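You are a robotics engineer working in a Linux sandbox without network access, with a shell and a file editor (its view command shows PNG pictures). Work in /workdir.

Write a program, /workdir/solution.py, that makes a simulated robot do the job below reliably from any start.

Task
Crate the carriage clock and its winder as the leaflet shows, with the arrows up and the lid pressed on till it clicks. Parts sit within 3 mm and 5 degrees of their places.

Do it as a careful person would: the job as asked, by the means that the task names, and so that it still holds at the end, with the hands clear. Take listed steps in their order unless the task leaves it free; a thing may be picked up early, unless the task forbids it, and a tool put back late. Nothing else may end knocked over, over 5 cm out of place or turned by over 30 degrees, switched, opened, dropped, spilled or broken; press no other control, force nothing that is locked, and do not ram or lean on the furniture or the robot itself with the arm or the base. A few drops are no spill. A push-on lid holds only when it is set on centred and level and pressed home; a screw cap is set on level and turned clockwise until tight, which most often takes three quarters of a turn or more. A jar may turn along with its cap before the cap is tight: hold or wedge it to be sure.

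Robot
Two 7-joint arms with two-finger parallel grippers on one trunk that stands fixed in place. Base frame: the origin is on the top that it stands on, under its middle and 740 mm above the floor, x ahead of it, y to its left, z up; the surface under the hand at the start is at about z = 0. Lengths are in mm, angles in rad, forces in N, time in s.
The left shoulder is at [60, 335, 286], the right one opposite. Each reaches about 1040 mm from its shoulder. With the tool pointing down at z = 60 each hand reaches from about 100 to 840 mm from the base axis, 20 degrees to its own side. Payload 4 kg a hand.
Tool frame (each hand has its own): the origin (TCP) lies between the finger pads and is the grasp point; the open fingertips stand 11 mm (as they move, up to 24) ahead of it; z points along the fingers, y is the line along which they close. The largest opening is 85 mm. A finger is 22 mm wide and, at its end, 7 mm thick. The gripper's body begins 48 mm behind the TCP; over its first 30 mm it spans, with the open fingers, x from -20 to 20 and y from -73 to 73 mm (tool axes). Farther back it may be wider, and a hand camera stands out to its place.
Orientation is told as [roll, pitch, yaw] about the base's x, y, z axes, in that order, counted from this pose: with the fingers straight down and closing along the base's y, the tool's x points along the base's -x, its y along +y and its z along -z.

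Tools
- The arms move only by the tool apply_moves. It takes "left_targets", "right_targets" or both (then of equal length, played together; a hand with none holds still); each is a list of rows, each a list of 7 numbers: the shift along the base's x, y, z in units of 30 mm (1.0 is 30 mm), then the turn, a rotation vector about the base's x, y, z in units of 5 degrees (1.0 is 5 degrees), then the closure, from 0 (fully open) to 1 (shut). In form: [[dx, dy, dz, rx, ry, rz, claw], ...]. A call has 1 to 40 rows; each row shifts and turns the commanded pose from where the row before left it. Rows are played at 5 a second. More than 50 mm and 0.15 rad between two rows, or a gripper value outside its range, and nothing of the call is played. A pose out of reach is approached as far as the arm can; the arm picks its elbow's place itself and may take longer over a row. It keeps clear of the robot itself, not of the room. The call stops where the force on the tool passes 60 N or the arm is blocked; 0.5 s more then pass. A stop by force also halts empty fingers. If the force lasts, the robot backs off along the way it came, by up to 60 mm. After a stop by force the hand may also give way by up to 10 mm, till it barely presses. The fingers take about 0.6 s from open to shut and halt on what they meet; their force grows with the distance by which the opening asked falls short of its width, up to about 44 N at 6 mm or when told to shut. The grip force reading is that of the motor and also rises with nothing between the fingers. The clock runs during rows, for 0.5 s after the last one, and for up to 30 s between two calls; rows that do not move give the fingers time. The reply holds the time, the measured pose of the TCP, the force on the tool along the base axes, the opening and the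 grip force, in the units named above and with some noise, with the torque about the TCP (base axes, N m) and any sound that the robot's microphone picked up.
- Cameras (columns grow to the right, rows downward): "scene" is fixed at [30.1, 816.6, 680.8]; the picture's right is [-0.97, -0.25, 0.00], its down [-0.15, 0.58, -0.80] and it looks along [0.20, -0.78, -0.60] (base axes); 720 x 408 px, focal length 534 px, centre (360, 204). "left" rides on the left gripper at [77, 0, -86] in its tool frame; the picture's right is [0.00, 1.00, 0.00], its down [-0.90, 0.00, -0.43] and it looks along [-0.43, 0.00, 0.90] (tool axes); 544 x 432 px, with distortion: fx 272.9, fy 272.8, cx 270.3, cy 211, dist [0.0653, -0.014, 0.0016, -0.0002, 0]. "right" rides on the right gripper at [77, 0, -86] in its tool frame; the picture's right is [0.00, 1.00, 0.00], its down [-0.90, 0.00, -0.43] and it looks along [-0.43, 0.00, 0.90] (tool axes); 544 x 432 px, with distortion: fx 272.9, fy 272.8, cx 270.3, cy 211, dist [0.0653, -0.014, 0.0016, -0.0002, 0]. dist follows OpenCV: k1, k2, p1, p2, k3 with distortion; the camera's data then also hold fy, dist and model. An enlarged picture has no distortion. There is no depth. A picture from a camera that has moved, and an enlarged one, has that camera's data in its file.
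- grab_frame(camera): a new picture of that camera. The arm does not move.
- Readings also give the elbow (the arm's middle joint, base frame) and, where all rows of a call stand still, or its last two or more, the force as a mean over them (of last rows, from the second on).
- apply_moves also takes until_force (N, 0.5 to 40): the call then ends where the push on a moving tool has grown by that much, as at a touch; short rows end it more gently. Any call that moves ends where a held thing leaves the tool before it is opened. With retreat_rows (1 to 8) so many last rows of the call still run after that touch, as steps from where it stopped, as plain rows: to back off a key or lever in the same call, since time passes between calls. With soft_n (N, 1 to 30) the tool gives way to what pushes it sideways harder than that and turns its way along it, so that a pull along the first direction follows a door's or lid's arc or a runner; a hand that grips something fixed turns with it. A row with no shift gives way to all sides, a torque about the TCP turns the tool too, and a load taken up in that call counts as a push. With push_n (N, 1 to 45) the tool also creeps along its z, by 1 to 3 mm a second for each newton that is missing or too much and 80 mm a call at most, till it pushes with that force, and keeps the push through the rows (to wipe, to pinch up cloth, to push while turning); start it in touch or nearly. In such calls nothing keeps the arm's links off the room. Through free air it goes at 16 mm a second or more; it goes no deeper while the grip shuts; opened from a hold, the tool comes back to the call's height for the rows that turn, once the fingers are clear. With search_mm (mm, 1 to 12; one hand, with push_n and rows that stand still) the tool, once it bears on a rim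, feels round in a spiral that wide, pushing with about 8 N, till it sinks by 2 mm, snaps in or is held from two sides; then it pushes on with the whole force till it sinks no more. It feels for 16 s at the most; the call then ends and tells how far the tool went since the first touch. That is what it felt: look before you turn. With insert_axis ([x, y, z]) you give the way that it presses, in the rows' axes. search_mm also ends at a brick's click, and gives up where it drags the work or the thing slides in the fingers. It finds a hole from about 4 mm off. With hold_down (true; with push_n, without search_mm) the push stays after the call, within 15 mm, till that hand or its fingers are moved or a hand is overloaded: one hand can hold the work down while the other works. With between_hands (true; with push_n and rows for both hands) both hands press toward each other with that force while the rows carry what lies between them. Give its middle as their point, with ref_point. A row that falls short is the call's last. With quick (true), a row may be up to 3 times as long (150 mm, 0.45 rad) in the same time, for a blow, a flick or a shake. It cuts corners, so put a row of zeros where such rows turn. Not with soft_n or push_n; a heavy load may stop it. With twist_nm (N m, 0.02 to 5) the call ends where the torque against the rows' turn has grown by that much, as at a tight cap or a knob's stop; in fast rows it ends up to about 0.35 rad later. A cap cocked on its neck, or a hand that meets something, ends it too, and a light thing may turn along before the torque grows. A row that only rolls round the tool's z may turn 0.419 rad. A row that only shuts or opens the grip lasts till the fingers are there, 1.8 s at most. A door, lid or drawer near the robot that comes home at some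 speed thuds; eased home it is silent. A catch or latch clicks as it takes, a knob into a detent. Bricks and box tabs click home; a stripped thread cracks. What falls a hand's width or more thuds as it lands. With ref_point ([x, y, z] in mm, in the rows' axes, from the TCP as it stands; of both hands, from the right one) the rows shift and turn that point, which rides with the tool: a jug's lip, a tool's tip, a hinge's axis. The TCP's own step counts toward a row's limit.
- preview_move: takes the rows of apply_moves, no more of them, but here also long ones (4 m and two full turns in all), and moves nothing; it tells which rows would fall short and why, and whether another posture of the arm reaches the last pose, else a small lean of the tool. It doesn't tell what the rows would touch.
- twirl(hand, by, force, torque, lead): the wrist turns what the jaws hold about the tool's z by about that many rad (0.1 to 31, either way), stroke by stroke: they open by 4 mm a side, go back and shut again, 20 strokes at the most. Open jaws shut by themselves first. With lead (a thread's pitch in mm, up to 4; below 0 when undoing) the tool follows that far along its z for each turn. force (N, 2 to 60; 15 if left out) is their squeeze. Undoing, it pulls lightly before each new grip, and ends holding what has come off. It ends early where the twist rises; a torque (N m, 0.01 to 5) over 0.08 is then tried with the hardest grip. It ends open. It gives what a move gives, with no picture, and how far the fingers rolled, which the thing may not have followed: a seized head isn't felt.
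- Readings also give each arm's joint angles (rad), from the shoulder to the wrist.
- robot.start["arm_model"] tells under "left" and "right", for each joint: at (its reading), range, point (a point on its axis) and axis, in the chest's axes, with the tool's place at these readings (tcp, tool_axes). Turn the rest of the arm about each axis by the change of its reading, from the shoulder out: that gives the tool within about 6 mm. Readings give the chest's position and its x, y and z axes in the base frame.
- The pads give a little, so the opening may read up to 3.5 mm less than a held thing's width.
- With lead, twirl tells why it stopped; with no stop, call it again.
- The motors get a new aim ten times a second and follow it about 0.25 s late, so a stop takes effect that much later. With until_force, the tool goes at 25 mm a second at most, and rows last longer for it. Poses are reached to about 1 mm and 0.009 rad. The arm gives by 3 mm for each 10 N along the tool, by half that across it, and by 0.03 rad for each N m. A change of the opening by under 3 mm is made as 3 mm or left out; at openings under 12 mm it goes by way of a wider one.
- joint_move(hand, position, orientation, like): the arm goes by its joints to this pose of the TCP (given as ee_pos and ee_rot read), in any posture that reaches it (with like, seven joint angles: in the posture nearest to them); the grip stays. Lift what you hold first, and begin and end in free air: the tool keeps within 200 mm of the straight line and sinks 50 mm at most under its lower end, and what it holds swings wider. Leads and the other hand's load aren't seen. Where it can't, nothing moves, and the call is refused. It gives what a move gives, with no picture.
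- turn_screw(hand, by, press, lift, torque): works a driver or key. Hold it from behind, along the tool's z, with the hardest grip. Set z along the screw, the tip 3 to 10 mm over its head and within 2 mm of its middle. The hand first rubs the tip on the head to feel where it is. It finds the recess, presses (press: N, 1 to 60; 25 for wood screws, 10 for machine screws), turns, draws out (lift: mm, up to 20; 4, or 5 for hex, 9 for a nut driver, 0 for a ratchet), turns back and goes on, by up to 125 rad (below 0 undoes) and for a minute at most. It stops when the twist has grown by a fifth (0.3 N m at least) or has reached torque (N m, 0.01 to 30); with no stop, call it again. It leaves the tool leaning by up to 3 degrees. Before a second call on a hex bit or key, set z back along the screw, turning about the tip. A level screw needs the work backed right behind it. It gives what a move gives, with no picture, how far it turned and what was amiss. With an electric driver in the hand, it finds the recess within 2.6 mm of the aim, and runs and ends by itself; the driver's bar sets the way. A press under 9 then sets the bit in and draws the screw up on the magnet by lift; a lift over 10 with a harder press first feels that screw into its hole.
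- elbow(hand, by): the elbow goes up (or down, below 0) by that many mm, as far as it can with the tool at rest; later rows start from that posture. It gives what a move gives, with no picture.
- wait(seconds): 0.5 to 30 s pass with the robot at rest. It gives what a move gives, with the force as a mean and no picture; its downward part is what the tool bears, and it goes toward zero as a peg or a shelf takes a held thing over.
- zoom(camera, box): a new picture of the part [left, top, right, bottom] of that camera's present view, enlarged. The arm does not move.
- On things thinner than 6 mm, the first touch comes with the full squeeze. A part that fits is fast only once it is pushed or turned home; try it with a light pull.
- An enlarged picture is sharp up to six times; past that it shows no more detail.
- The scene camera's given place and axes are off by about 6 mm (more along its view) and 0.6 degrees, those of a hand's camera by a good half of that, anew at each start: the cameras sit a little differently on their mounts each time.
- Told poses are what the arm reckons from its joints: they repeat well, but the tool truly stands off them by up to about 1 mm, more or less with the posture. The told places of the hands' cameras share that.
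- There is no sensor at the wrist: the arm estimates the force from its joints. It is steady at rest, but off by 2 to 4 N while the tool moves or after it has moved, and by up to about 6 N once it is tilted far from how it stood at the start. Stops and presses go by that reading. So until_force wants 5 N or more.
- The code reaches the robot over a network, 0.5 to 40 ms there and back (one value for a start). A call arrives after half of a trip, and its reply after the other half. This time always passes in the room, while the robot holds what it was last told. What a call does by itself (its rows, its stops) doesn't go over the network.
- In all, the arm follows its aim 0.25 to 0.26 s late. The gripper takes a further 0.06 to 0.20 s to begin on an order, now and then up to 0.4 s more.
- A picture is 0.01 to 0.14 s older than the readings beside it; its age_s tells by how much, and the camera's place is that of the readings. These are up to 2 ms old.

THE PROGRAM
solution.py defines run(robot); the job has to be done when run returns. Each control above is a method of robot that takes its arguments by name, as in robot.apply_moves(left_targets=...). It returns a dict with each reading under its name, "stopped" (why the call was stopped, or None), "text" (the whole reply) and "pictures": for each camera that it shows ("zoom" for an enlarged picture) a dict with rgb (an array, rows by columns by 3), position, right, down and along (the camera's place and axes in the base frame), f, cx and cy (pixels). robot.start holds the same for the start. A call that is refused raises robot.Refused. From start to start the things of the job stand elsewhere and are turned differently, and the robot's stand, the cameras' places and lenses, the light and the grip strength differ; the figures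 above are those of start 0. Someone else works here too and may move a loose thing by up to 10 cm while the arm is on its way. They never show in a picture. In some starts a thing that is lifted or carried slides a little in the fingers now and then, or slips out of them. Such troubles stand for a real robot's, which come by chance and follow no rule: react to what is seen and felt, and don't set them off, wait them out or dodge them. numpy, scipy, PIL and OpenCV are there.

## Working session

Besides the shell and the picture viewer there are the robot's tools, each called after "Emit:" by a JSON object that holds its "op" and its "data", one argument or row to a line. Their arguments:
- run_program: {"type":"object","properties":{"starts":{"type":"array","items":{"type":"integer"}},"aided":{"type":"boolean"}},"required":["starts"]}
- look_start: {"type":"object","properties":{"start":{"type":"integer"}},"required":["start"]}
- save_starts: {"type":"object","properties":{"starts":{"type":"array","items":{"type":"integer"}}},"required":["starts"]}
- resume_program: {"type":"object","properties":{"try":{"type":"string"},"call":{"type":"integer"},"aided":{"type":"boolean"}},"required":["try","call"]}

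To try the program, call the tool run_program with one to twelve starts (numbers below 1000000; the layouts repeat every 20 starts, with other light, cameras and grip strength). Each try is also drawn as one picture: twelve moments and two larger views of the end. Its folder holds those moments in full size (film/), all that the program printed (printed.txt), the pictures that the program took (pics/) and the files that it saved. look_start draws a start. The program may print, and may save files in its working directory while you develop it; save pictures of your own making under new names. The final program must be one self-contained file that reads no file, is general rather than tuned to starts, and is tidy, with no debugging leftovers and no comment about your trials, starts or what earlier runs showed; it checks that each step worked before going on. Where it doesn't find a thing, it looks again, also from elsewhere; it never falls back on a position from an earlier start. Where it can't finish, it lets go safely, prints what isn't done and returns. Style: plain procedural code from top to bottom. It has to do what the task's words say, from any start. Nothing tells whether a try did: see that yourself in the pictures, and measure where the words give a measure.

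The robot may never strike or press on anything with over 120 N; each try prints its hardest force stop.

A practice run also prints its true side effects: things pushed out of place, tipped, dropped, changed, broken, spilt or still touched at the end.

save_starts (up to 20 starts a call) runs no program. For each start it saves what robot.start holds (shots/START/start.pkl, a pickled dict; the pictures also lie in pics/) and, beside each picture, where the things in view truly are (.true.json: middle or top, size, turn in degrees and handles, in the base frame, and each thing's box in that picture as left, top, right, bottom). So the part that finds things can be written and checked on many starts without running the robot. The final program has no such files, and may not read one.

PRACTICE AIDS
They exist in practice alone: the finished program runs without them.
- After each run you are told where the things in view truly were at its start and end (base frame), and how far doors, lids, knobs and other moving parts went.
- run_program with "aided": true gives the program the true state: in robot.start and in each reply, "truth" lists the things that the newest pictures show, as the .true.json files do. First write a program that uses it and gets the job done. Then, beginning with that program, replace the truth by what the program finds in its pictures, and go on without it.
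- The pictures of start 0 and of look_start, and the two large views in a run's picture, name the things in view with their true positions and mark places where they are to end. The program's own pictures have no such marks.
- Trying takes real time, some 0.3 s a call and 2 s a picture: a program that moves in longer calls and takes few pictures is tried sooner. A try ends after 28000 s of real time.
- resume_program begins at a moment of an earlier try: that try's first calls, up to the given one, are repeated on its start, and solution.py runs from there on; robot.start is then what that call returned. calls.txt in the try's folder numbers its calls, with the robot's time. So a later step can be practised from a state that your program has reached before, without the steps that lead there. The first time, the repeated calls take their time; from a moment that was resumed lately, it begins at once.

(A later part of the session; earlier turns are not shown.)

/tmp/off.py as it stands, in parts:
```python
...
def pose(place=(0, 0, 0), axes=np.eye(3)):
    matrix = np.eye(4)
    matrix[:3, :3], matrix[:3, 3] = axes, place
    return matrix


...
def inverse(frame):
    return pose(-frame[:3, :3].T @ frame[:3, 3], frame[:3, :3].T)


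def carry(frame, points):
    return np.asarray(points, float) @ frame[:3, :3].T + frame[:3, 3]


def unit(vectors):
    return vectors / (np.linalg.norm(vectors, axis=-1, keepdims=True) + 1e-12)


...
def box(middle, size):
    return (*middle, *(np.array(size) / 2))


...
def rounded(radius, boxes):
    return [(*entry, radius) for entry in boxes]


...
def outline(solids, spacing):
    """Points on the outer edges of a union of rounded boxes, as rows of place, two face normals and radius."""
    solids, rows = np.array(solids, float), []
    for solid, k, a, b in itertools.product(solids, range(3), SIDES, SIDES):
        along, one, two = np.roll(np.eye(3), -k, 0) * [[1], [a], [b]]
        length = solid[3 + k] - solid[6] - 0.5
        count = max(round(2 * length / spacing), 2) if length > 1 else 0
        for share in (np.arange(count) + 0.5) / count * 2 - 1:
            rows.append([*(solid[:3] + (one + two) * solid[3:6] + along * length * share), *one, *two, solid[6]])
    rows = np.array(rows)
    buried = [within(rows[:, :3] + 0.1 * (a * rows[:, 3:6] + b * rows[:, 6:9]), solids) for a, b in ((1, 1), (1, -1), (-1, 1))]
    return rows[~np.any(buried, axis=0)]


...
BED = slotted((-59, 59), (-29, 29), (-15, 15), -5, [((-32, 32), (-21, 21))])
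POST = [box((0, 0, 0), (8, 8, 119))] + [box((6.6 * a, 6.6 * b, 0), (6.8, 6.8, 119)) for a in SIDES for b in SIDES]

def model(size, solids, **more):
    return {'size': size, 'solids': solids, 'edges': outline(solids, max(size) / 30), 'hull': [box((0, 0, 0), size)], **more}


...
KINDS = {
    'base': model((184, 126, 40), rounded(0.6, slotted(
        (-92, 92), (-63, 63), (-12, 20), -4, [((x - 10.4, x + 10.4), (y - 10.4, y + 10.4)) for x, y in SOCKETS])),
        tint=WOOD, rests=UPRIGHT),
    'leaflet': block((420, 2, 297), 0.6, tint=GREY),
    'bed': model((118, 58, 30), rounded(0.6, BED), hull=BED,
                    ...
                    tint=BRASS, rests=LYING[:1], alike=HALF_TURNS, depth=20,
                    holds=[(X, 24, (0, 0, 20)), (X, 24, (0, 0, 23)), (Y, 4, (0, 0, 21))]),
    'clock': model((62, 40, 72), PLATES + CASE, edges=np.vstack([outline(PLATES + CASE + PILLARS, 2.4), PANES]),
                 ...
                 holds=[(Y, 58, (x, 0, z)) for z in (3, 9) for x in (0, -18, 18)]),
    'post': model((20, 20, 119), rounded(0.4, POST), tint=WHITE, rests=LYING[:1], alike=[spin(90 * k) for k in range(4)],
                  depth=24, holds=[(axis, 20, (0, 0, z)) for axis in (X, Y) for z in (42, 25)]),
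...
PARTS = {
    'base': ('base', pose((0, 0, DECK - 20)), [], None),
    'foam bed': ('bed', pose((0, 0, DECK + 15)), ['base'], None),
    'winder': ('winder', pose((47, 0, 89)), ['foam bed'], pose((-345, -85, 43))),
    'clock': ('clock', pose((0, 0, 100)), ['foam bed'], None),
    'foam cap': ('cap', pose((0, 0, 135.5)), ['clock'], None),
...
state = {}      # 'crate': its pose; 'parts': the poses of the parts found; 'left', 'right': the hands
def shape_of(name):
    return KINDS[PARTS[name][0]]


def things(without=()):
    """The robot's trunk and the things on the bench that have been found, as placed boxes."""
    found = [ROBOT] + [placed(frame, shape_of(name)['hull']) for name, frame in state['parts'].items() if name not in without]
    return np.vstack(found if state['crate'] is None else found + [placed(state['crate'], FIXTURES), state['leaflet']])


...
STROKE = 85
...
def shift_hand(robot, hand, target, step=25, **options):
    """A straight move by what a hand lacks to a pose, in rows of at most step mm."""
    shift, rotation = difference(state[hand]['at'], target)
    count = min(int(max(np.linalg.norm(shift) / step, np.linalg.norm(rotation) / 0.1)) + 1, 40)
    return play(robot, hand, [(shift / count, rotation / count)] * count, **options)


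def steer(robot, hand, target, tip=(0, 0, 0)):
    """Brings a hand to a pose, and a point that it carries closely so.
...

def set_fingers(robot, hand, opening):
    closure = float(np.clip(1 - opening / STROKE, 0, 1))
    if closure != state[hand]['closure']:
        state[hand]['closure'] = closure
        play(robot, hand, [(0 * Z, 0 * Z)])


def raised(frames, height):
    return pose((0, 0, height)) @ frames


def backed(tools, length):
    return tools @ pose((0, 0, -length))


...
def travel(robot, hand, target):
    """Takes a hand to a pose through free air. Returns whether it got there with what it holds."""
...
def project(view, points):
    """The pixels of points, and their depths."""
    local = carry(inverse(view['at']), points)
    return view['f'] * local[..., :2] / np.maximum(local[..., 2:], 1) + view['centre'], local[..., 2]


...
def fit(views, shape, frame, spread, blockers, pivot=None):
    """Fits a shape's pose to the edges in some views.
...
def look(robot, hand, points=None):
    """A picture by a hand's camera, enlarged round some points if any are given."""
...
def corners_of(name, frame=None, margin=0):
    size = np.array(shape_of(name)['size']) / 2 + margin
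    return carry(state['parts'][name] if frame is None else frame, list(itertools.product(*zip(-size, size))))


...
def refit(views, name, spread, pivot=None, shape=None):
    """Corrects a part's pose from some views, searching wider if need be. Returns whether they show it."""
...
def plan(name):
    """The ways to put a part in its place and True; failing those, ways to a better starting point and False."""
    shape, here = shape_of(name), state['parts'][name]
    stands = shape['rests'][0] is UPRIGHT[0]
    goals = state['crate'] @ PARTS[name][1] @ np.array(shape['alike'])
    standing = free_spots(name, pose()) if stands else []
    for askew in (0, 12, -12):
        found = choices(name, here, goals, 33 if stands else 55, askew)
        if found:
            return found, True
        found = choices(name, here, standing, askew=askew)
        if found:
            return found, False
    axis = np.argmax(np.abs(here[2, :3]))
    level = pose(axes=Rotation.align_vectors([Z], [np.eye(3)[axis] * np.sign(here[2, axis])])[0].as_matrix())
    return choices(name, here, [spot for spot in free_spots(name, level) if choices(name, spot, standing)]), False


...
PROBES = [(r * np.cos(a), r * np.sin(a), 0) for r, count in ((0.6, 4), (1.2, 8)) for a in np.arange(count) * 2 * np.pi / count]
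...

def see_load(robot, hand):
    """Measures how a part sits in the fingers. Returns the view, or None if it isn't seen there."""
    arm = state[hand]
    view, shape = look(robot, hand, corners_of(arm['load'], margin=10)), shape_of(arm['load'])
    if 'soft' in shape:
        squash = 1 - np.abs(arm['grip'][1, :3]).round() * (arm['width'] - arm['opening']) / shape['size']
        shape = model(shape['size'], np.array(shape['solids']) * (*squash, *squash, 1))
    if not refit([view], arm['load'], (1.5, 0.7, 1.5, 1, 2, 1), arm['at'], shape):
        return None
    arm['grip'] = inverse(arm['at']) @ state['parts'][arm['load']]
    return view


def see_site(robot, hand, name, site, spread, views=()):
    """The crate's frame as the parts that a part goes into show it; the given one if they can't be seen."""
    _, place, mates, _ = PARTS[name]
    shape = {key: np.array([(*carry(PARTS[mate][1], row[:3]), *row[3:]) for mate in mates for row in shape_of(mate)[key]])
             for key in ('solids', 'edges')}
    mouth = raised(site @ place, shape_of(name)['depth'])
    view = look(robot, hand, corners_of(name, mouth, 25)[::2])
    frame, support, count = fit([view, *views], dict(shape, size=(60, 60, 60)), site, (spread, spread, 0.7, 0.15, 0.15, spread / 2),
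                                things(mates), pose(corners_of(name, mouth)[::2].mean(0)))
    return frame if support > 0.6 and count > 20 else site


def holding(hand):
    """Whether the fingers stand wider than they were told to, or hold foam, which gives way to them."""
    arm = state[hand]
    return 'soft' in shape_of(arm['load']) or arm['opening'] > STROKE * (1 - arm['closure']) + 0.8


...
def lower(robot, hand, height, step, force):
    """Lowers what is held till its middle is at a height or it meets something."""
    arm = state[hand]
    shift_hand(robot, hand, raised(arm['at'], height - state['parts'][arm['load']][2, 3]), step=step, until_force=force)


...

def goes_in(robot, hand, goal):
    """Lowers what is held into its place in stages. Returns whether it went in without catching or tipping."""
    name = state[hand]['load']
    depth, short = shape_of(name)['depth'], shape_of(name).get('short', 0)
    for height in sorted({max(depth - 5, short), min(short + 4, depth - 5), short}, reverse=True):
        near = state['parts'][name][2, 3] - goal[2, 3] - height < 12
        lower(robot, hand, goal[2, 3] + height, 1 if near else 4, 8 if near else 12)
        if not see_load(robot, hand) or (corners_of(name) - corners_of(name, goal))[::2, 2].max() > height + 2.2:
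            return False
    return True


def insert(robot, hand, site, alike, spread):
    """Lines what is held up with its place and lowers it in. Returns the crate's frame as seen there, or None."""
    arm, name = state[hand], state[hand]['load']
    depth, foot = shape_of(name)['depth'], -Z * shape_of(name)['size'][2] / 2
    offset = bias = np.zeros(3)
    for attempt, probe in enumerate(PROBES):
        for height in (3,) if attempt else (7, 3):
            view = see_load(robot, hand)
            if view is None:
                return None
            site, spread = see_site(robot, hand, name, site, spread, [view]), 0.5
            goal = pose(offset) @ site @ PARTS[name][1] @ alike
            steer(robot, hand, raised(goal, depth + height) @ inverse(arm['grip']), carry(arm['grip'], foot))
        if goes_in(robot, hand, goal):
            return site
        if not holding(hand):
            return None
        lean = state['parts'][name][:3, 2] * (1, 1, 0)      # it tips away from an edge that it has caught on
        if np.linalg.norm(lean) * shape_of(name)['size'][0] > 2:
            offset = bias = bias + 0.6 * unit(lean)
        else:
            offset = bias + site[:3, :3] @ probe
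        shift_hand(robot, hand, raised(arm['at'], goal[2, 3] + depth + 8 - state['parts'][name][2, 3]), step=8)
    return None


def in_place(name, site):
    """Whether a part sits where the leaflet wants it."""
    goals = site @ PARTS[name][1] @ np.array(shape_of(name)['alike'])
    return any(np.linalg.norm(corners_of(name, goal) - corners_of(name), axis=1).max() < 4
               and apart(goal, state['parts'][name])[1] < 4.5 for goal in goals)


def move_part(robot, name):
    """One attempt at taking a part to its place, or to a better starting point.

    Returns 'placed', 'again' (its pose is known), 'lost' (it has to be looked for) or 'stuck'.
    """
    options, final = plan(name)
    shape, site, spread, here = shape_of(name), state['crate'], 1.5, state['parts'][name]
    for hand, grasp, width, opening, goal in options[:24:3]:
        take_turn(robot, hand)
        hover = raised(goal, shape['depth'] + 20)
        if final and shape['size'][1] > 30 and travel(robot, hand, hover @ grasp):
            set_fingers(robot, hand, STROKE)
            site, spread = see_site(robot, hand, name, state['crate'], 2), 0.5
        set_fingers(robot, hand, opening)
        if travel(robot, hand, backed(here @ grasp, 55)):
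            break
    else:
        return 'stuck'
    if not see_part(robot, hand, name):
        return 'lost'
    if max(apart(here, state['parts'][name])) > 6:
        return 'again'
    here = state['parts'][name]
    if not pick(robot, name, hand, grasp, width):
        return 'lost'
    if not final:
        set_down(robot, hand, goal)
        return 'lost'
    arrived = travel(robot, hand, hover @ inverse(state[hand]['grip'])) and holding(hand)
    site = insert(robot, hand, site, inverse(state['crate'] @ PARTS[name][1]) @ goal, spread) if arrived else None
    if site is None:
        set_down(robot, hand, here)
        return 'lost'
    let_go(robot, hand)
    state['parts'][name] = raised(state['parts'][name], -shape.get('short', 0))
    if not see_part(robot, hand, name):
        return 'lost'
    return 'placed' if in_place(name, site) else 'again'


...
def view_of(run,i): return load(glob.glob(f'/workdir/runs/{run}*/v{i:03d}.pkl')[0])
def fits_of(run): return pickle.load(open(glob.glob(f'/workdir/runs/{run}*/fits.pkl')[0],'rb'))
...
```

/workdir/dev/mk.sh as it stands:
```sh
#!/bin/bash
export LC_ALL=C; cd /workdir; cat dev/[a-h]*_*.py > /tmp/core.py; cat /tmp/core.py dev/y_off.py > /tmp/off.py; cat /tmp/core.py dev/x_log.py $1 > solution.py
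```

View /tmp/m1.png

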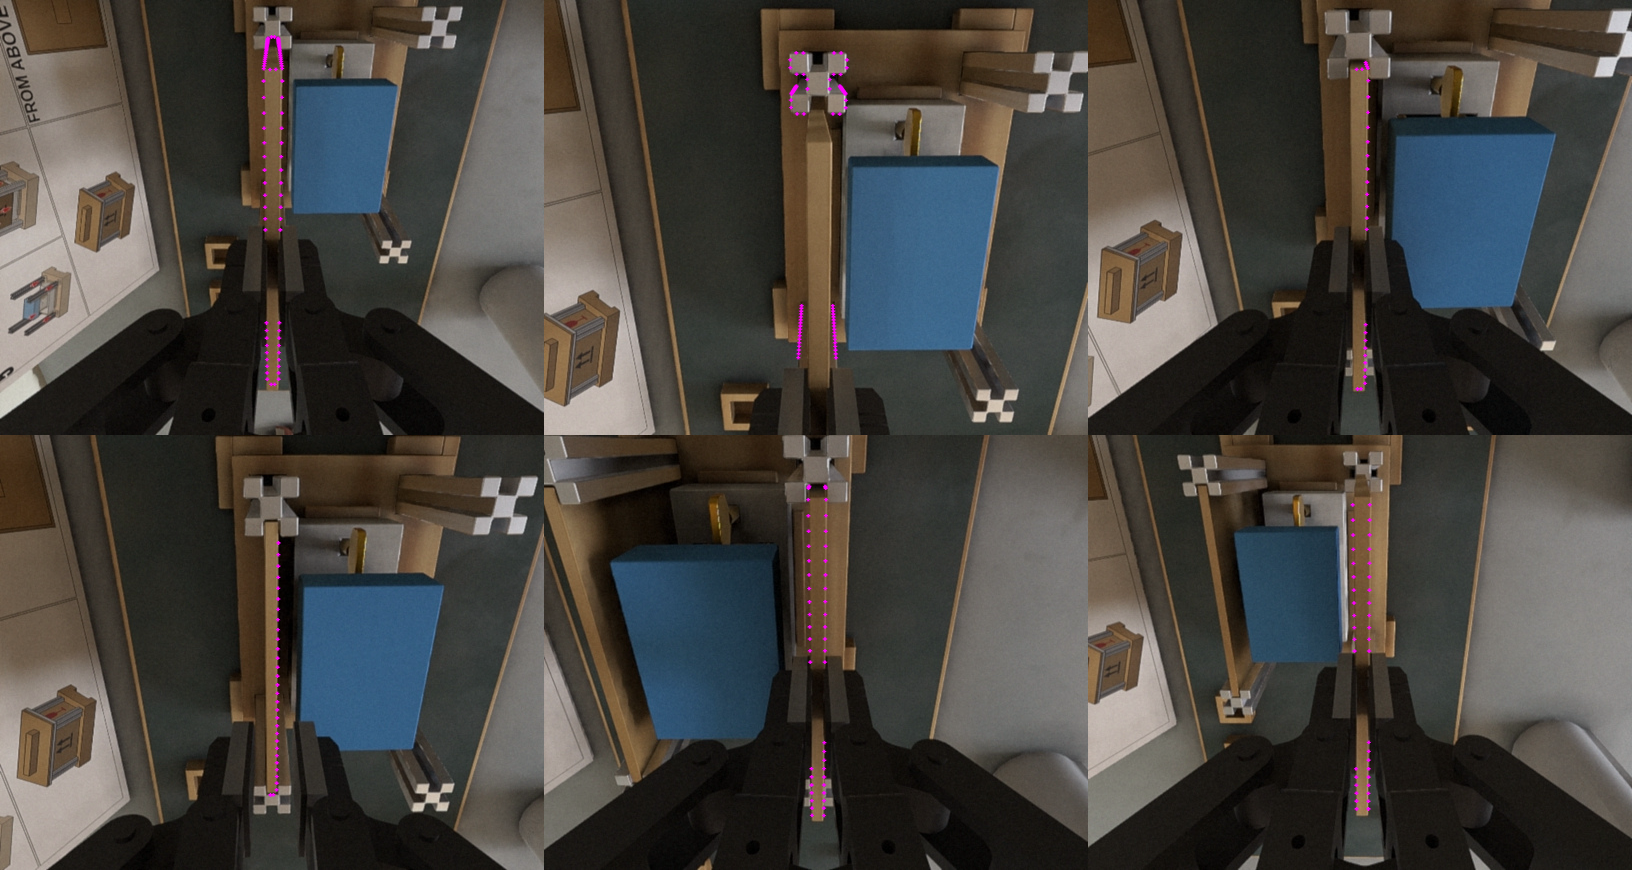

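```bash
cd /workdir; dev/lg 024_start49 "^\[411 " 100 | grep "lower\|==>\|STOP\|see_load" | cut -c1-125 | head -50; for r in 40 42 49; do grep "goes_in\|==>" runs/024_start$r/log.txt | awk '{printf "%s", ($3=="goes_in")?substr($5,1,1):" "$4$5" | "}'; echo; done; dev/lg 024_start40 "^\[614 " 14 | cut -c1-150
```

```text
[411 476] lower to 190.6 F [0.5 -0.4 4.5] part [-0.17 42.75 192.78 -0.07 0.11 0.07] 
[412 476] fit #125 see_load v[130] sup 0.92 n 87 d [1.08 0.56] [-1.05 42.37 192.29 -0.61 0.24 0.08] 
[413 479] apply l [4.5 44.1 210.2] F [-1.0, 0.1, 2.1] o 5.2 {'until_force': 12} STOP ["stopped in row 14 (left hand): the for
[413 479] lower to 119.6 F [-1 0.1 2.1] part [5.37 43.96 152.89 -0.33 -0.68 0.07] 
[414 479] fit #126 see_load v[131] sup 0.81 n 74 d [3.63 2.71] [8.99 43.71 152.81 -0.61 -3.24 -0.76] 
[416 481] fit #127 see_load v[132] sup 0.76 n 91 d [0.49 0.44] [8.31 43.4 202.85 -0.63 -3.11 -0.59] 
[423 489] lower to 190.4 F [0.6 0.9 -0.8] part [-3.3 42.29 189.98 -0.2 0.28 0.64] 
[424 489] fit #129 see_load v[134] sup 0.70 n 81 d [2.48 1.89] [-0.85 42.03 189.74 -0.22 -1.61 0.68] 
[424 489] fit #130 see_load v[134] sup 0.57 n 93 d [10.64 2.51] [-11.2 39.77 196.65 -1.41 1.15 -1.39] 
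[426 490] fit #131 see_load v[135] sup 0.73 n 90 d [2.22 1.43] [-0.92 42.22 202.95 -0.23 -1.2 0.57] 
[431 495] lower to 190.2 F [0.3 0.8 -0.5] part [-2.62 43.17 190.29 -0.08 0.18 0.56] 
[432 495] fit #133 see_load v[137] sup 0.75 n 88 d [2.21 3.73] [-0.75 42.8 191.41 -0.52 -3.52 0.34] 
[434 496] fit #134 see_load v[138] sup 0.74 n 85 d [1.02 0.7] [-1.85 42.22 202.55 -0.49 -2.88 0.62] 
[440 502] lower to 190.0 F [1.7 1.3 -0.1] part [-3.41 42.63 191.08 0.04 0.16 0.66] 
[441 502] fit #136 see_load v[140] sup 0.70 n 92 d [5.33 5.16] [-1.36 47.02 193.29 4.9 -1.29 1.6] 
[443 504] fit #137 see_load v[141] sup 0.77 n 93 d [8.87 6.97] [7.58 46.32 204.74 3.58 -8.1 0.97] 
[448 509] lower to 190.4 F [0.8 1.3 1.3] part [-3.14 42.17 189.94 0.25 0.39 0.63] 
[449 509] fit #139 see_load v[143] sup 0.79 n 89 d [3.85 3.38] [-5.94 39.58 190.48 -2.12 2.61 -0.4] 
[451 510] fit #140 see_load v[144] sup 0.82 n 89 d [1.66 1.35] [-4.66 39.44 202.75 -2.46 1.2 -0.3] 
[457 516] lower to 190.4 F [2 1.1 -0.5] part [-3.11 42.95 190.92 0.4 0.43 0.8] 
[458 516] fit #142 see_load v[146] sup 0.64 n 87 d [3.31 3.13] [-1.47 40.13 191.47 -1.54 -1.03 -1.16] 
[458 516] fit #143 see_load v[146] sup 0.63 n 89 d [4.83 3.94] [-0.07 40.08 188.51 -1.6 -2.3 -1.17] 
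[460 517] fit #144 see_load v[147] sup 0.58 n 91 d [4.13 3.96] [0.2 40.19 203.33 -1.82 -2.41 -0.9] 
[460 517] fit #145 see_load v[147] sup 0.68 n 41 d [8.5 7.9] [4.35 39.53 206.56 -4.01 -6.13 0.13] 
[463 521] fit #146 see_load v[148] sup 0.67 n 90 d [5.13 3.72] [204.68 59.71 91.24 -0.19 3.95 0.57] 
[463 521] fit #147 see_load v[148] sup 0.64 n 90 d [13.65 11.15] [196.11 59.41 92.11 -0.51 11.38 0.68] 
[464 522] apply l [208.9 59 141.7] F [-0.7, 1.6, -0.1] o 4.8 {'until_force': 8} STOP ["stopped in row 5 (left hand): the forc
[464 522] lower to 67.9 F [-0.7 1.6 -0.1] part [211.35 58.73 86.14 -0.36 -0.16 0.32] 
[465 526] apply l [207.8 59.4 132.7] F [0.0, 1.7, 2.1] o 4.8 {'until_force': 8} STOP ["stopped in row 14 (left hand): the for
[465 526] lower to 59.9 F [0 1.7 2.1] part [209.58 59.17 77.12 -0.31 0.53 0.31] 
[467 528] move_part far panel ==> lost 1.3s
T foambed | FFFFFT winder==> | T clock==> | FFFT foamcap | FFFFFFFFFFFT post1 | T post2 | T post3 | T post4 | T farpanel | T nearpanel | FFFFFFFFFFFF leftpanel | 
T foambed | T winder==> | T clock==> | FFFFFFT foamcap | T post1 | T post2 | T post3 | T post4 | FFT farpanel | FF nearpanel | 
T foambed | T winder==> | T clock==> | FFFFFFT foamcap | T post1 | T post2 | T post3 | T post4 | FFFFFF farpanel | 
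[614 672] fit #189 see_load v[200] sup 0.98 n 81 d [0.01 0.04] [-71.26 1.03 189.78 0.03 0.01 90.07] 
[615 677] lower to 103.9 F [-0.3 -1.6 1.6] part [-71.36 0.63 103.68 -0.08 -0.1 90.07] 
[616 677] fit #190 see_load v[201] sup 0.96 n 27 d [0.18 0.99] [-71.3 0.53 103.82 -0.09 -1.09 90.] 
[617 678] lower to 99.9 F [-1.1 -1.7 3.] part [-71.4 0.43 100.82 0.03 -1.09 90.] 
[618 678] fit #191 see_load v[202] sup 0.96 n 22 d [1.38 0.68] [-71.36 1.54 101.64 0.02 -1.76 89.92] 
[618 678] goes_in -> False 
[620 682] fit #192 see_load v[203] sup 0.96 n 85 d [1.35 1.65] [-70.84 0.38 202.31 0.04 -0.11 90.01] 
[621 682] fit #193 see_site v[204, 203] sup 0.97 n 226 d [0.5 0.06] [0.37 1.21 -1.32 0.06 0.01 -0.03] 
[626 688] lower to 189.7 F [-0.9 -1.7 0.4] part [-71.44 0.78 189.71 -0.07 0 90.01] 
[627 688] fit #194 see_load v[205] sup 0.96 n 81 d [0.08 0.1] [-71.45 0.74 189.64 -0.1 0.07 90.07] 
[628 693] lower to 103.7 F [-2.9 -2 0.4] part [-71.85 0.74 103.94 -0.1 0.07 90.07] 
[629 693] fit #195 see_load v[206] sup 0.95 n 26 d [0.26 1.13] [-71.77 0.59 104.13 -0.1 -1.06 89.98] 
[630 695] lower to 99.7 F [-0.6 -0.9 4.4] part [-71.87 0.69 101.03 0.01 -1.17 89.98] 
[631 695] fit #196 see_load v[207] sup 0.89 n 21 d [1.23 0.67] [-71.9 1.73 101.7 0.01 -1.84 90.07] 
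```

```bash
cd /workdir; dev/lg 024_start40 "plan winder" 400 | grep "lower\|==>\|STOP\|see_load\|goes_in\|see_site" | cut -c1-115 | sed -n '3,16p'; echo; dev/lg 024_start49 "plan foam cap" 100 | grep "lower\|==>\|STOP\|see_load\|goes_in\|see_site" | cut -c1-115 | head -42; echo;  dev/lg 024_start40 "plan post 1" 100 | grep "lower\|==>\|STOP\|see_load\|goes_in\|see_site" | cut -c1-115 | head -30
```

```text
[81 123] fit #18 see_site v[27, 26] sup 1.00 n 106 d [0.68 0.31] [-0.34 0.59 0.08 -0.01 0.09 -0.29] 
[87 129] fit #19 see_load v[28] sup 0.93 n 55 d [0.08 0.47] [46.88 0.3 116.7 0.35 -0.27 179.81] 
[88 129] fit #20 see_site v[29, 28] sup 0.90 n 124 d [0.44 0.1] [-0.6 0.27 0.24 -0.02 0.17 -0.24] 
[90 133] apply r [42.1 0.2 142.6] F [-2.2, -3.2, 1.6] o 4.0 {'until_force': 8} STOP ["stopped in row 8 (right hand)
[90 133] lower to 104.1 F [-2.2 -3.2 1.6] part [46.87 0.11 105.73 0.01 0.18 179.78] 
[91 133] fit #21 see_load v[30] sup 0.95 n 43 d [0.51 0.44] [46.36 0.06 105.7 -0.03 -0.19 179.56] 
[92 135] apply r [41.5 -0 138.8] F [-0.4, -1.8, 2.1] o 4.0 {'until_force': 12} STOP ["stopped in row 4 (right hand)
[92 135] lower to 93.1 F [-0.4 -1.8 2.1] part [45.69 -0.14 101.89 -0.02 -0.31 179.56] 
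[93 135] fit #22 see_load v[31] sup 0.91 n 44 d [0.11 0.54] [45.8 -0.14 101.91 -0.11 -0.01 -180.] 
[93 135] goes_in -> False 
[95 136] fit #23 see_load v[32] sup 0.95 n 62 d [0.47 0.33] [47.36 0.28 116.28 0.03 0.28 179.96] 
[96 136] fit #24 see_site v[33, 32] sup 0.94 n 118 d [0.46 0.07] [-0.78 0.52 -0.1 -0.02 0.24 -0.23] 
[101 143] lower to 103.7 F [-0.7 -2.1 4.8] part [46.71 0.79 105.16 -0.3 0.05 179.93] 
[102 143] fit #25 see_load v[34] sup 0.94 n 48 d [0.08 0.34] [46.63 0.81 105.16 -0.47 0.08 -179.78] 

[147 220] fit #42 see_site v[47] sup 0.92 n 154 d [1.09 0.12] [-0.65 0.79 0.38 -0.04 0.11 0.] 
[161 235] fit #45 see_load v[50] sup 0.96 n 107 d [0.46 0.39] [46.56 -153.16 69.09 0.15 -0.1 -14.04] 
[164 239] fit #46 see_load v[51] sup 0.97 n 107 d [0.09 0.22] [-0.14 0.8 166.84 0.13 -0.31 -0.21] 
[165 239] fit #47 see_site v[52, 51] sup 0.73 n 74 d [0.86 0.09] [-1.48 0.65 0.54 0.05 0.15 0.02] 
[171 244] fit #48 see_load v[53] sup 0.96 n 107 d [0.02 0.01] [-0.54 0.52 154.93 -0.22 0.2 -0.2] 
[172 244] fit #49 see_site v[54, 53] sup 0.75 n 42 d [0.62 0.04] [-1.9 1.07 0.7 0.05 0.18 0.01] 
[177 251] lower to 143.2 F [1.2 0.1 2.8] part [-1.57 1.25 144.73 -0.11 0.31 -0.21] 
[178 251] fit #50 see_load v[55] sup 0.98 n 107 d [0.5 0.51] [-1.8 1.2 145.17 0.08 -0.16 -0.23] 
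[178 251] goes_in -> False 
[180 252] fit #51 see_load v[56] sup 0.97 n 107 d [0.31 0.16] [-1.02 1.12 154.19 0.02 -0.4 -0.31] 
[181 252] fit #52 see_site v[57, 56] sup 0.80 n 36 d [0.26 0.02] [-2 1.27 0.84 0.05 0.2 0.01] 
[186 258] lower to 143.3 F [2.9 0.3 3.3] part [-1.01 1.45 145 0.13 0.4 -0.43] 
[187 258] fit #53 see_load v[58] sup 0.98 n 107 d [0.54 0.62] [-1.2 1.42 145.5 0.26 -0.2 -0.34] 
[187 258] goes_in -> False 
[189 259] fit #54 see_load v[59] sup 0.97 n 107 d [0.32 0.12] [-0.26 0.93 154.81 0.09 -0.31 -0.25] 
[190 259] fit #55 see_site v[60, 59] sup 0.78 n 40 d [0.24 0.04] [-2.19 1.18 0.97 0.03 0.22 0.04] 
[195 266] lower to 143.5 F [-0.6 -0.7 1.9] part [-2.59 1.95 145.01 0.2 0.27 0.15] 
[196 266] fit #56 see_load v[61] sup 0.97 n 107 d [0.42 0.68] [-2.83 1.96 145.36 0.17 -0.41 0.21] 
[196 266] goes_in -> False 
[198 267] fit #57 see_load v[62] sup 0.97 n 107 d [0.22 0.14] [-2.06 1.76 155.27 0.06 -0.36 0.15] 
[199 267] fit #58 see_site v[63, 62] sup 0.89 n 28 d [0.89 0.06] [-3.05 1.31 1.1 0.02 0.28 0.05] 
[204 274] lower to 143.6 F [0.3 -0.3 2.6] part [-3.78 1.33 145.27 -0.05 0.16 0.15] 
[205 274] fit #59 see_load v[64] sup 0.99 n 107 d [0.26 0.45] [-3.85 1.29 145.51 0.11 -0.27 0.14] 
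[205 274] goes_in -> False 
[207 275] fit #60 see_load v[65] sup 0.99 n 107 d [0.06 0.28] [-3.66 0.93 155.82 -0.14 -0.04 0.07] 
[208 275] fit #61 see_site v[66, 65] sup 0.75 n 20 d [1.21 0.08] [-4.25 1.14 1.11 0.01 0.35 0.08] 
[213 281] lower to 143.6 F [1.8 0.8 2.5] part [-2.98 0.35 145.12 -0.03 0.08 0.06] 
[214 281] fit #62 see_load v[67] sup 0.92 n 107 d [0.15 0.3] [-2.97 0.32 145.27 0.13 -0.17 0.1] 
[215 283] apply r [-1.3 0 153.4] F [0.1, 0.1, 1.3] o 48.8 {'until_force': 8} STOP ['stopped in row 5 (right hand): 
[215 283] lower to 140.6 F [0.1 0.1 1.3] part [-2.32 -0.09 141.07 0.07 -0.4 0.1] 
[216 283] fit #63 see_load v[68] sup 1.00 n 107 d [3.34 0.19] [-2.42 -0.02 144.41 -0.06 -0.4 -0.03] 
[216 283] goes_in -> False 
[218 284] fit #64 see_load v[69] sup 0.97 n 106 d [0.17 0.22] [-2.27 -0.14 156.41 0.01 -0.28 0.14] 
[219 284] fit #65 see_site v[70, 69] sup 0.93 n 28 d [0.17 0.02] [-3.15 1.36 1.23 0.01 0.29 0.07] 
[225 292] lower to 143.7 F [0.9 0 1.9] part [-1.9 1.45 144.33 -0.05 0.52 0.14] 
[226 292] fit #66 see_load v[71] sup 0.99 n 106 d [1.28 0.64] [-2.15 1.42 145.59 0.08 -0.11 0.14] 
[227 293] lower to 140.7 F [0.3 -0.7 3.7] part [-1.32 1.54 141.78 0.19 -0.34 0.13] 
[228 293] fit #67 see_load v[72] sup 0.94 n 115 d [1.72 0.45] [-1.14 1.58 143.49 -0.1 -0.65 0.24] 
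[228 293] goes_in -> False 
[230 294] fit #68 see_load v[73] sup 0.94 n 115 d [0.18 0.05] [-1.24 1.17 155.27 -0.08 -0.46 0.38] 
[231 294] fit #69 see_site v[74, 73] sup 0.85 n 34 d [0.16 0.03] [-3.21 1.31 1.36 -0.01 0.3 0.09] 
[235 300] lower to 143.9 F [0.2 -1 3.6] part [-1.19 1.99 144.99 0.04 0.05 0.26] 

[290 355] fit #84 see_load v[96] sup 0.93 n 116 d [0.68 0.28] [-169.65 98.62 121.46 0.05 0.15 -0.3] 
[292 357] fit #85 see_load v[97] sup 0.94 n 109 d [0.09 0.27] [71.89 43.06 132.69 0.13 0.05 -0.07] 
[293 357] fit #86 see_site v[98, 97] sup 0.74 n 98 d [1.04 0.12] [-0.02 1.04 -0.07 -0.01 -0.01 0.12] 
[299 362] fit #87 see_load v[99] sup 0.92 n 111 d [0.47 0.14] [71.49 43.68 120.21 0.22 0.09 -0.05] 
[300 362] fit #88 see_site v[100, 99] sup 0.70 n 94 d [0.19 0.09] [-0.02 0.85 -0.06 -0.03 -0.02 0.21] 
[305 369] lower to 108.4 F [-0.3 0.4 5.8] part [72.59 44.37 112.03 -0.29 -0.2 0.42] 
[306 369] fit #89 see_load v[101] sup 0.98 n 103 d [0.11 0.13] [72.49 44.41 112.04 -0.32 -0.12 0.51] 
[306 369] goes_in -> False 
[308 370] fit #90 see_load v[102] sup 0.96 n 109 d [0.11 0.04] [72.48 43.94 118.74 -0.23 -0.21 0.54] 
[309 370] fit #91 see_site v[103, 102] sup 0.71 n 93 d [0.33 0.05] [0.3 0.91 -0.11 -0.08 -0.03 0.23] 
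[312 375] lower to 108.4 F [0.6 1 6.5] part [72.94 44.74 112.24 -0.23 0.02 0.07] 
[313 375] fit #92 see_load v[104] sup 0.96 n 105 d [0.2 0.11] [72.93 44.93 112.26 -0.13 0.03 0.05] 
[313 375] goes_in -> False 
[315 376] fit #93 see_load v[105] sup 0.96 n 111 d [0.06 0.09] [72.84 44.75 118.8 -0.06 -0.18 -0.01] 
[316 376] fit #94 see_site v[106, 105] sup 0.72 n 93 d [0.26 0.04] [0.07 0.94 -0.22 -0.1 -0.05 0.25] 
[319 381] apply l [71.9 46.1 169.7] F [0.7, -0.3, 1.8] o 20.2 {'until_force': 8} STOP ["stopped in row 9 (left hand
[319 381] lower to 108.3 F [0.7 -0.3 1.8] part [72.13 45.05 112.2 -0.06 -0.07 0.46] 
[320 381] fit #95 see_load v[107] sup 0.94 n 105 d [0.22 0.23] [72.1 44.83 112.21 -0.24 -0.03 0.32] 
[320 381] goes_in -> False 
[322 382] fit #96 see_load v[108] sup 0.98 n 119 d [0.26 0.1] [72.29 44.99 121.21 -0.31 -0.09 0.37] 
[323 382] fit #97 see_site v[109, 108] sup 0.67 n 95 d [0.21 0.04] [0.25 0.84 -0.18 -0.13 -0.07 0.25] 
[329 389] lower to 108.3 F [0.9 -0.1 7.] part [72.19 44.79 112.11 0.09 -0.09 0.37] 
[330 389] fit #98 see_load v[110] sup 0.95 n 105 d [0.03 0.14] [72.18 44.81 112.08 0.16 -0.08 0.25] 
[330 389] goes_in -> False 
[332 390] fit #99 see_load v[111] sup 0.95 n 81 d [0.22 0.07] [71.76 43.82 117.34 0.01 -0.14 0.28] 
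[333 390] fit #100 see_site v[112, 111] sup 0.71 n 94 d [0.13 0.07] [0.29 0.94 -0.25 -0.17 -0.09 0.19] 
[338 397] lower to 108.2 F [-0.5 0.9 7.5] part [72.25 44.73 112.05 -0.28 -0.14 0.11] 
[339 397] fit #101 see_load v[113] sup 0.97 n 105 d [0.04 0.14] [72.28 44.76 112.03 -0.26 -0.09 0.24] 
[339 397] goes_in -> False 
[341 398] fit #102 see_load v[114] sup 0.97 n 114 d [0.07 0.08] [71.88 44.5 117.38 -0.28 -0.18 0.19] 
```

```bash
cd /workdir; cat > /tmp/s1.py <<'E'
exec(open('/tmp/off.py').read())
Z0={(118,58,30):29,(24,7,50):43,(62,40,72):50,(84,58,23):25.5,(20,20,119):77.5,(134,5,94):61,(76,5,94):61}
for run in ('024_start40','024_start42','024_start49'):
    out={}
    for k,f in enumerate(fits_of(run)):
        sz=tuple(f['shape']['size'])
        if f['who']=='see_part' and sz in Z0 and abs(f['result'][0][2,3]-Z0[sz])<5:
            v=view_of(run,f['views'][0]); fr=f['result'][0]
            r=fit([v],f['shape'],fr,(3,3,3,.3,.3,1),f['blockers'])
            out.setdefault((sz,v['who'][0]),[]).append(round(float(r[0][2,3]-Z0[sz]),1))
    print(run,out)
E
python /tmp/s1.py; dev/vs 024_start40 4 f82 f87 f88 f20 f19 f21 f23 f24
```

```text
024_start40 {((118, 58, 30), 'r'): [-0.2, -0.3], ((24, 7, 50), 'r'): [-0.6, -1.2], ((62, 40, 72), 'l'): [-1.0, -0.1], ((84, 58, 23), 'l'): [-0.9, -0.4], ((20, 20, 119), 'l'): [-2.5, -1.8, -1.3, -1.8, -1.0, -1.8, -1.8, -2.1], ((134, 5, 94), 'l'): [0.1, -0.2, 0.0, 0.7, -0.5], ((76, 5, 94), 'r'): [1.1, 0.4]}
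024_start42 {((118, 58, 30), 'r'): [-0.4, -0.1], ((24, 7, 50), 'l'): [-1.4, -1.1], ((62, 40, 72), 'l'): [-1.2, -1.6], ((84, 58, 23), 'r'): [-0.5, -0.8], ((20, 20, 119), 'l'): [-2.3, -3.9, -1.1, -2.9, -1.3, -1.8, -2.3, -3.4], ((134, 5, 94), 'l'): [0.7, 0.7, 1.2, 1.2]}
024_start49 {((118, 58, 30), 'r'): [-0.7, -0.5], ((24, 7, 50), 'l'): [-0.4, -0.1], ((62, 40, 72), 'l'): [-0.1, -0.7], ((84, 58, 23), 'r'): [-0.9, -0.8], ((20, 20, 119), 'l'): [-1.0, -2.5, -1.4, -1.6, -1.1, -1.3, -1.7, -2.0], ((134, 5, 94), 'l'): [1.5, 1.8]}
```

View /tmp/m1.png

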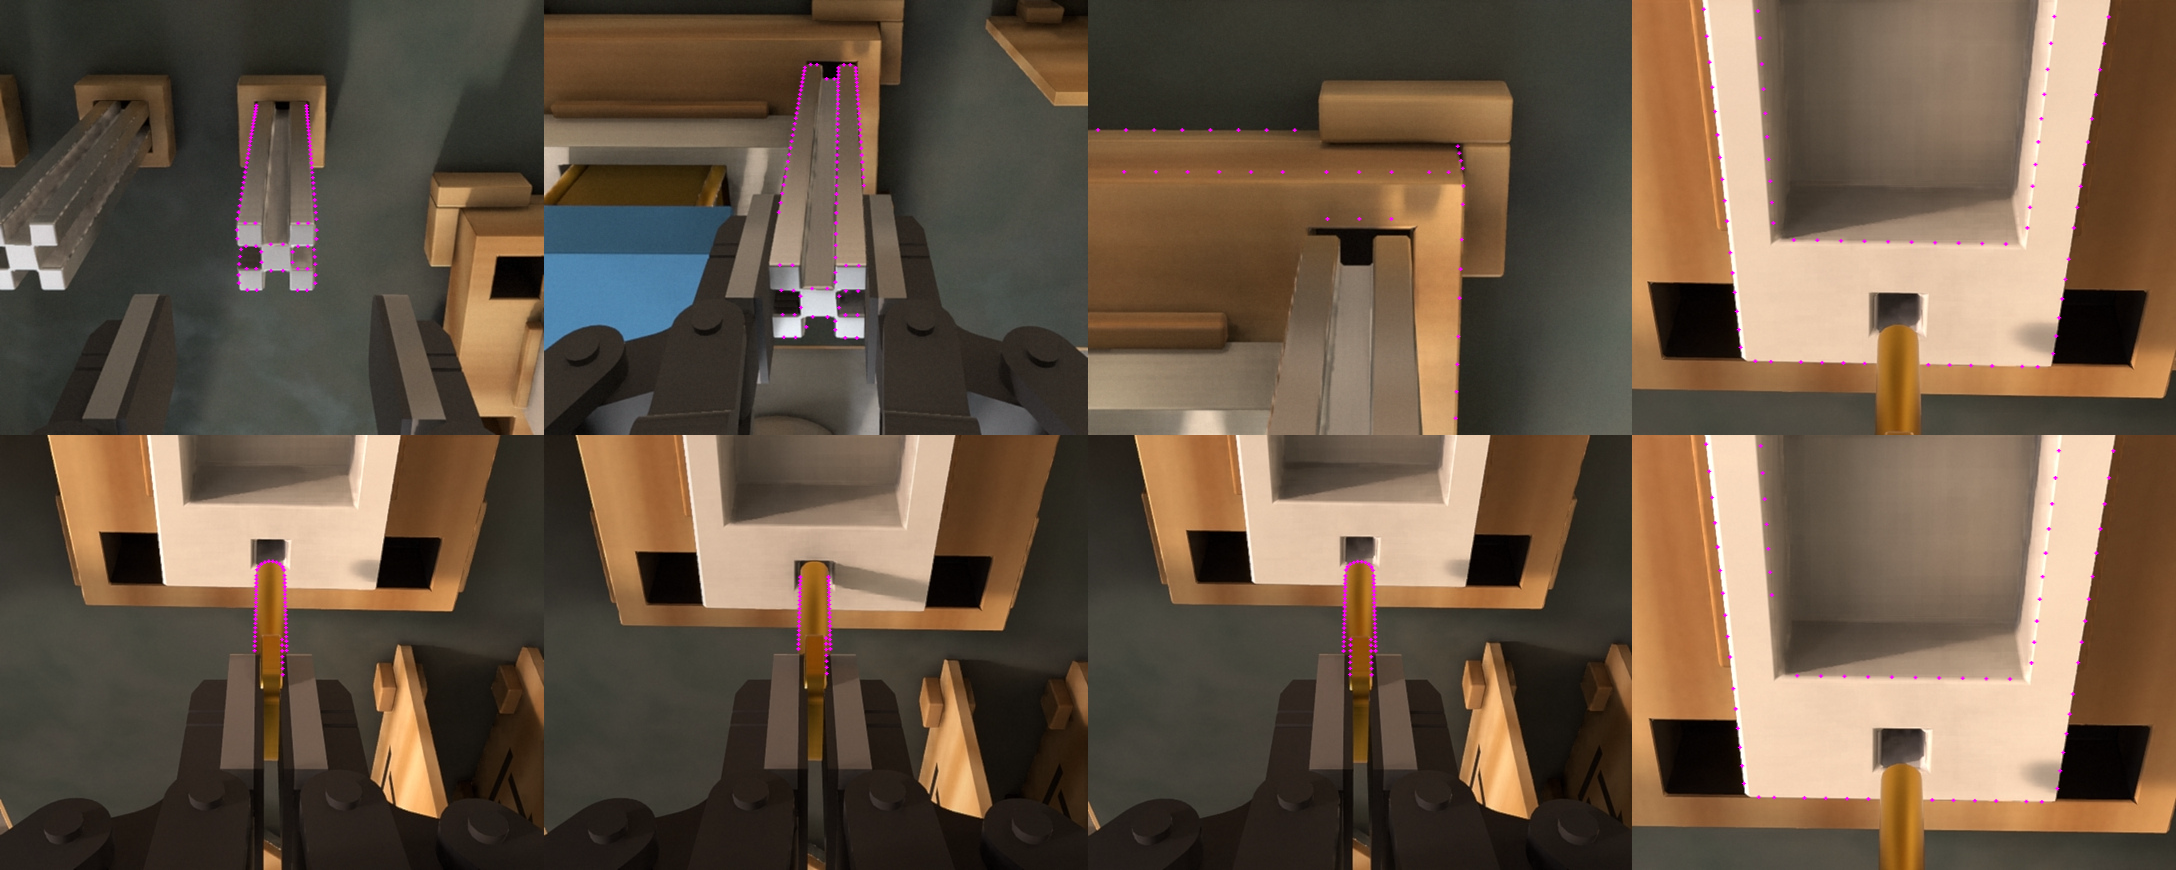

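```bash
cd /workdir; python - <<'E'
def sub(f,a,b,n=1):
    s=open(f).read(); assert s.count(a)>=1,(f,a); open(f,'w').write(s.replace(a,b) if n==0 else s.replace(a,b,n))
c='dev/c_parts.py'; h='dev/h_work.py'
sub(c,"count = max(round(2 * length / spacing), 2) if length > 1 else 0","count = max(round(2 * length / spacing), 6) if length > 1 else 0")
sub(c,"box((6.6 * a, 6.6 * b, 0), (6.8, 6.8, 119))","box((6.55 * a, 6.55 * b, 0), (6.7, 6.7, 119))")
sub(c,"rounded(0.4, POST), tint","rounded(0.4, POST), hull=POST, tint")
sub(c,"holds=[(X, 24, (0, 0, 20)), (X, 24, (0, 0, 23)), (Y, 4, (0, 0, 21))]","holds=[(X, 24, (0, 0, z)) for z in (20, 23)]")
s=open(h).read()
a=s.index('def see_load'); b=s.index('def holding')
s=s[:a]+'''def see_load(robot, hand):
    """Measures how a part sits in the fingers. Returns whether it is seen there."""
    arm = state[hand]
    name, shape = arm['load'], shape_of(arm['load'])
    views = [look(robot, hand, corners_of(name, margin=10))]
    if shape['size'][1] < 6:        # of a board seen edge on, the lower corner shows only from close by
        ends = corners_of(name)[::2]
        views.append(look(robot, hand, ends[np.argsort(project(views[0], ends)[0][:, 1])[:2]]))
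    if 'soft' in shape:
        squash = 1 - np.abs(arm['grip'][1, :3]).round() * (arm['width'] - arm['opening']) / shape['size']
        shape = model(shape['size'], np.array(shape['solids']) * (*squash, *squash, 1))
    seen = refit(views, name, (1.5, 0.7, 1.5, 1, 2, 1), arm['at'], shape)
    arm['grip'] = inverse(arm['at']) @ state['parts'][name]
    return seen


def see_site(robot, hand, name):
    """The crate's frame as the parts that a part goes into show it to this hand; None if they don't."""
    _, place, mates, _ = PARTS[name]
    shape = {key: np.array([(*carry(PARTS[mate][1], row[:3]), *row[3:]) for mate in mates for row in shape_of(mate)[key]])
             for key in ('solids', 'edges')}
    mouth = raised(state['crate'] @ place, shape_of(name)['depth'])
    around = corners_of(name, mouth, 12)[::2] + 12 * Z
    views = [look(robot, hand, points) for points in (np.vstack([corners_of(mate) for mate in mates]), around[:2], around[2:])]
    frame, support, _ = fit(views, dict(shape, size=(60, 60, 60)), state['crate'], (2, 2, 0.7, 0.25, 0.25, 1),
                            things(mates), pose(around.mean(0)))
    return frame if support > 0.6 else None


'''+s[b:]
a=s.index('def goes_in'); b=s.index('def in_place')
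s=s[:a]+'''def goes_in(robot, hand, goal):
    """Lowers what is held into its place in stages. Returns whether it went in without catching or tipping."""
    name = state[hand]['load']
    depth, short = shape_of(name)['depth'], shape_of(name).get('short', 0)
    for height, slack in ((depth - 6, 2), (depth - 12, 3.5)):
        if height >= 0:
            lower(robot, hand, goal[2, 3] + height, 1, 8)
            if not see_load(robot, hand) or (corners_of(name) - corners_of(name, goal))[::2, 2].max() > height + slack:
                return False
    if depth > 12:
        lower(robot, hand, goal[2, 3] + short, 3, 14)
    return state['parts'][name][2, 3] < goal[2, 3] + short + 4


def insert(robot, hand, place):
    """Lines what is held up with its place and lowers it in, feeling round if it catches. Returns whether it is in."""
    arm, name = state[hand], state[hand]['load']
    depth, foot = shape_of(name)['depth'], -Z * shape_of(name)['size'][2] / 2
    offset = bias = np.zeros(3)
    for probe in PROBES:
        if not holding(hand) or not see_load(robot, hand):
            break
        goal = pose(offset) @ place
        steer(robot, hand, raised(goal, depth + 3) @ inverse(arm['grip']), carry(arm['grip'], foot))
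        if goes_in(robot, hand, goal):
            return True
        lean = state['parts'][name][:3, 2] * (1, 1, 0)      # it tips away from an edge that it has caught on
        if np.linalg.norm(lean) * shape_of(name)['size'][0] > 2.5:
            offset = bias = bias + 0.6 * unit(lean)
        else:
            offset = bias + place[:3, :3] @ probe
        shift_hand(robot, hand, raised(arm['at'], goal[2, 3] + depth + 10 - state['parts'][name][2, 3]), step=8)
    return False


'''+s[b:]
s=s.replace("""    shape, site, spread, here = shape_of(name), state['crate'], 1.5, state['parts'][name]
""","""    shape, here = shape_of(name), state['parts'][name]
""").replace("""        hover = raised(goal, shape['depth'] + 20)
        if final and shape['size'][1] > 30 and travel(robot, hand, hover @ grasp):
            set_fingers(robot, hand, STROKE)
            site, spread = see_site(robot, hand, name, state['crate'], 2), 0.5
        set_fingers(robot, hand, opening)
        if travel(robot, hand, backed(here @ grasp, 55)):
            break
""","""        set_fingers(robot, hand, opening)
        hover = raised(goal, shape['depth'] + 16)
        site = see_site(robot, hand, name) if final and travel(robot, hand, hover @ grasp) else None
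        if (site is not None or not final) and travel(robot, hand, backed(here @ grasp, 55)):
            break
""").replace("""    arrived = travel(robot, hand, hover @ inverse(state[hand]['grip'])) and holding(hand)
    site = insert(robot, hand, site, inverse(state['crate'] @ PARTS[name][1]) @ goal, spread) if arrived else None
    if site is None:
""","""    if not (travel(robot, hand, hover @ inverse(state[hand]['grip'])) and insert(robot, hand, site @ inverse(state['crate']) @ goal)):
""")
open(h,'w').write(s)
E
bash dev/mk.sh; cat /tmp/t3.py; python -c "exec(open('/tmp/off.py').read()); print({k:len(v['edges']) for k,v in KINDS.items()})"
```

```text
exec(open('/tmp/off.py').read()); exec(open('/workdir/dev/y_fake.py').read())
S=pickle.load(open('/workdir/dev/survey.pkl','rb'))
TN={'foam bed':'foam bed','clock':'carriage clock','foam cap':'foam cap','lid':'crate lid'}
for n in map(int,sys.argv[1].split(',')):
    T=truths(n); begin(Fake(n%20)); set_crate(pose((*T['crate base']['centre'][:2],34))@spin(-90))
    V=[dict(v,rgb=v['rgb'].astype(np.float32)) for v in S[n]] if n in S else None
    if V: find_leaflet(V[3:6]); print('leaflet',(state['leaflet'][0,:4]).round(),T['crate leaflet']['centre'])
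    for k,tn in TN.items():
        t=T[tn]; F=pose(t['centre'])@spin(t['yaw'])
        if t['tilt']:
            F=max((search([v],shape_of(k),things([k])) for v in V[2:7]),key=lambda e:e[1])[0]
        state['parts'][k]=F
    out=[]
    for name in list(PARTS)[1:]:
        t=time.time()
        for k in range(3):
            f,final=plan(name)
            if not f: out.append(f'{name}: NONE'); break
            h,g,w,o,G=f[0]; state['busy']=h
            sl=slant(state['parts'][name]@g),slant(G@g)
            if max(sl)>5 or not final or o<w+22 and o<85: out.append(f'{name}: {h[0]} w{w} o{o} {sl[0]:.0f}/{sl[1]:.0f} {"" if final else "spot "+str(brief(inverse(state["crate"])@G).round())} {time.time()-t:.1f}s')
            state['parts'][name]=G
            if final: break
    print(n,' | '.join(out))
{'base': 400, 'leaflet': 204, 'bed': 286, 'winder': 199, 'clock': 916, 'cap': 224, 'post': 600, 'long panel': 228, 'short panel': 236, 'lid': 296}
```

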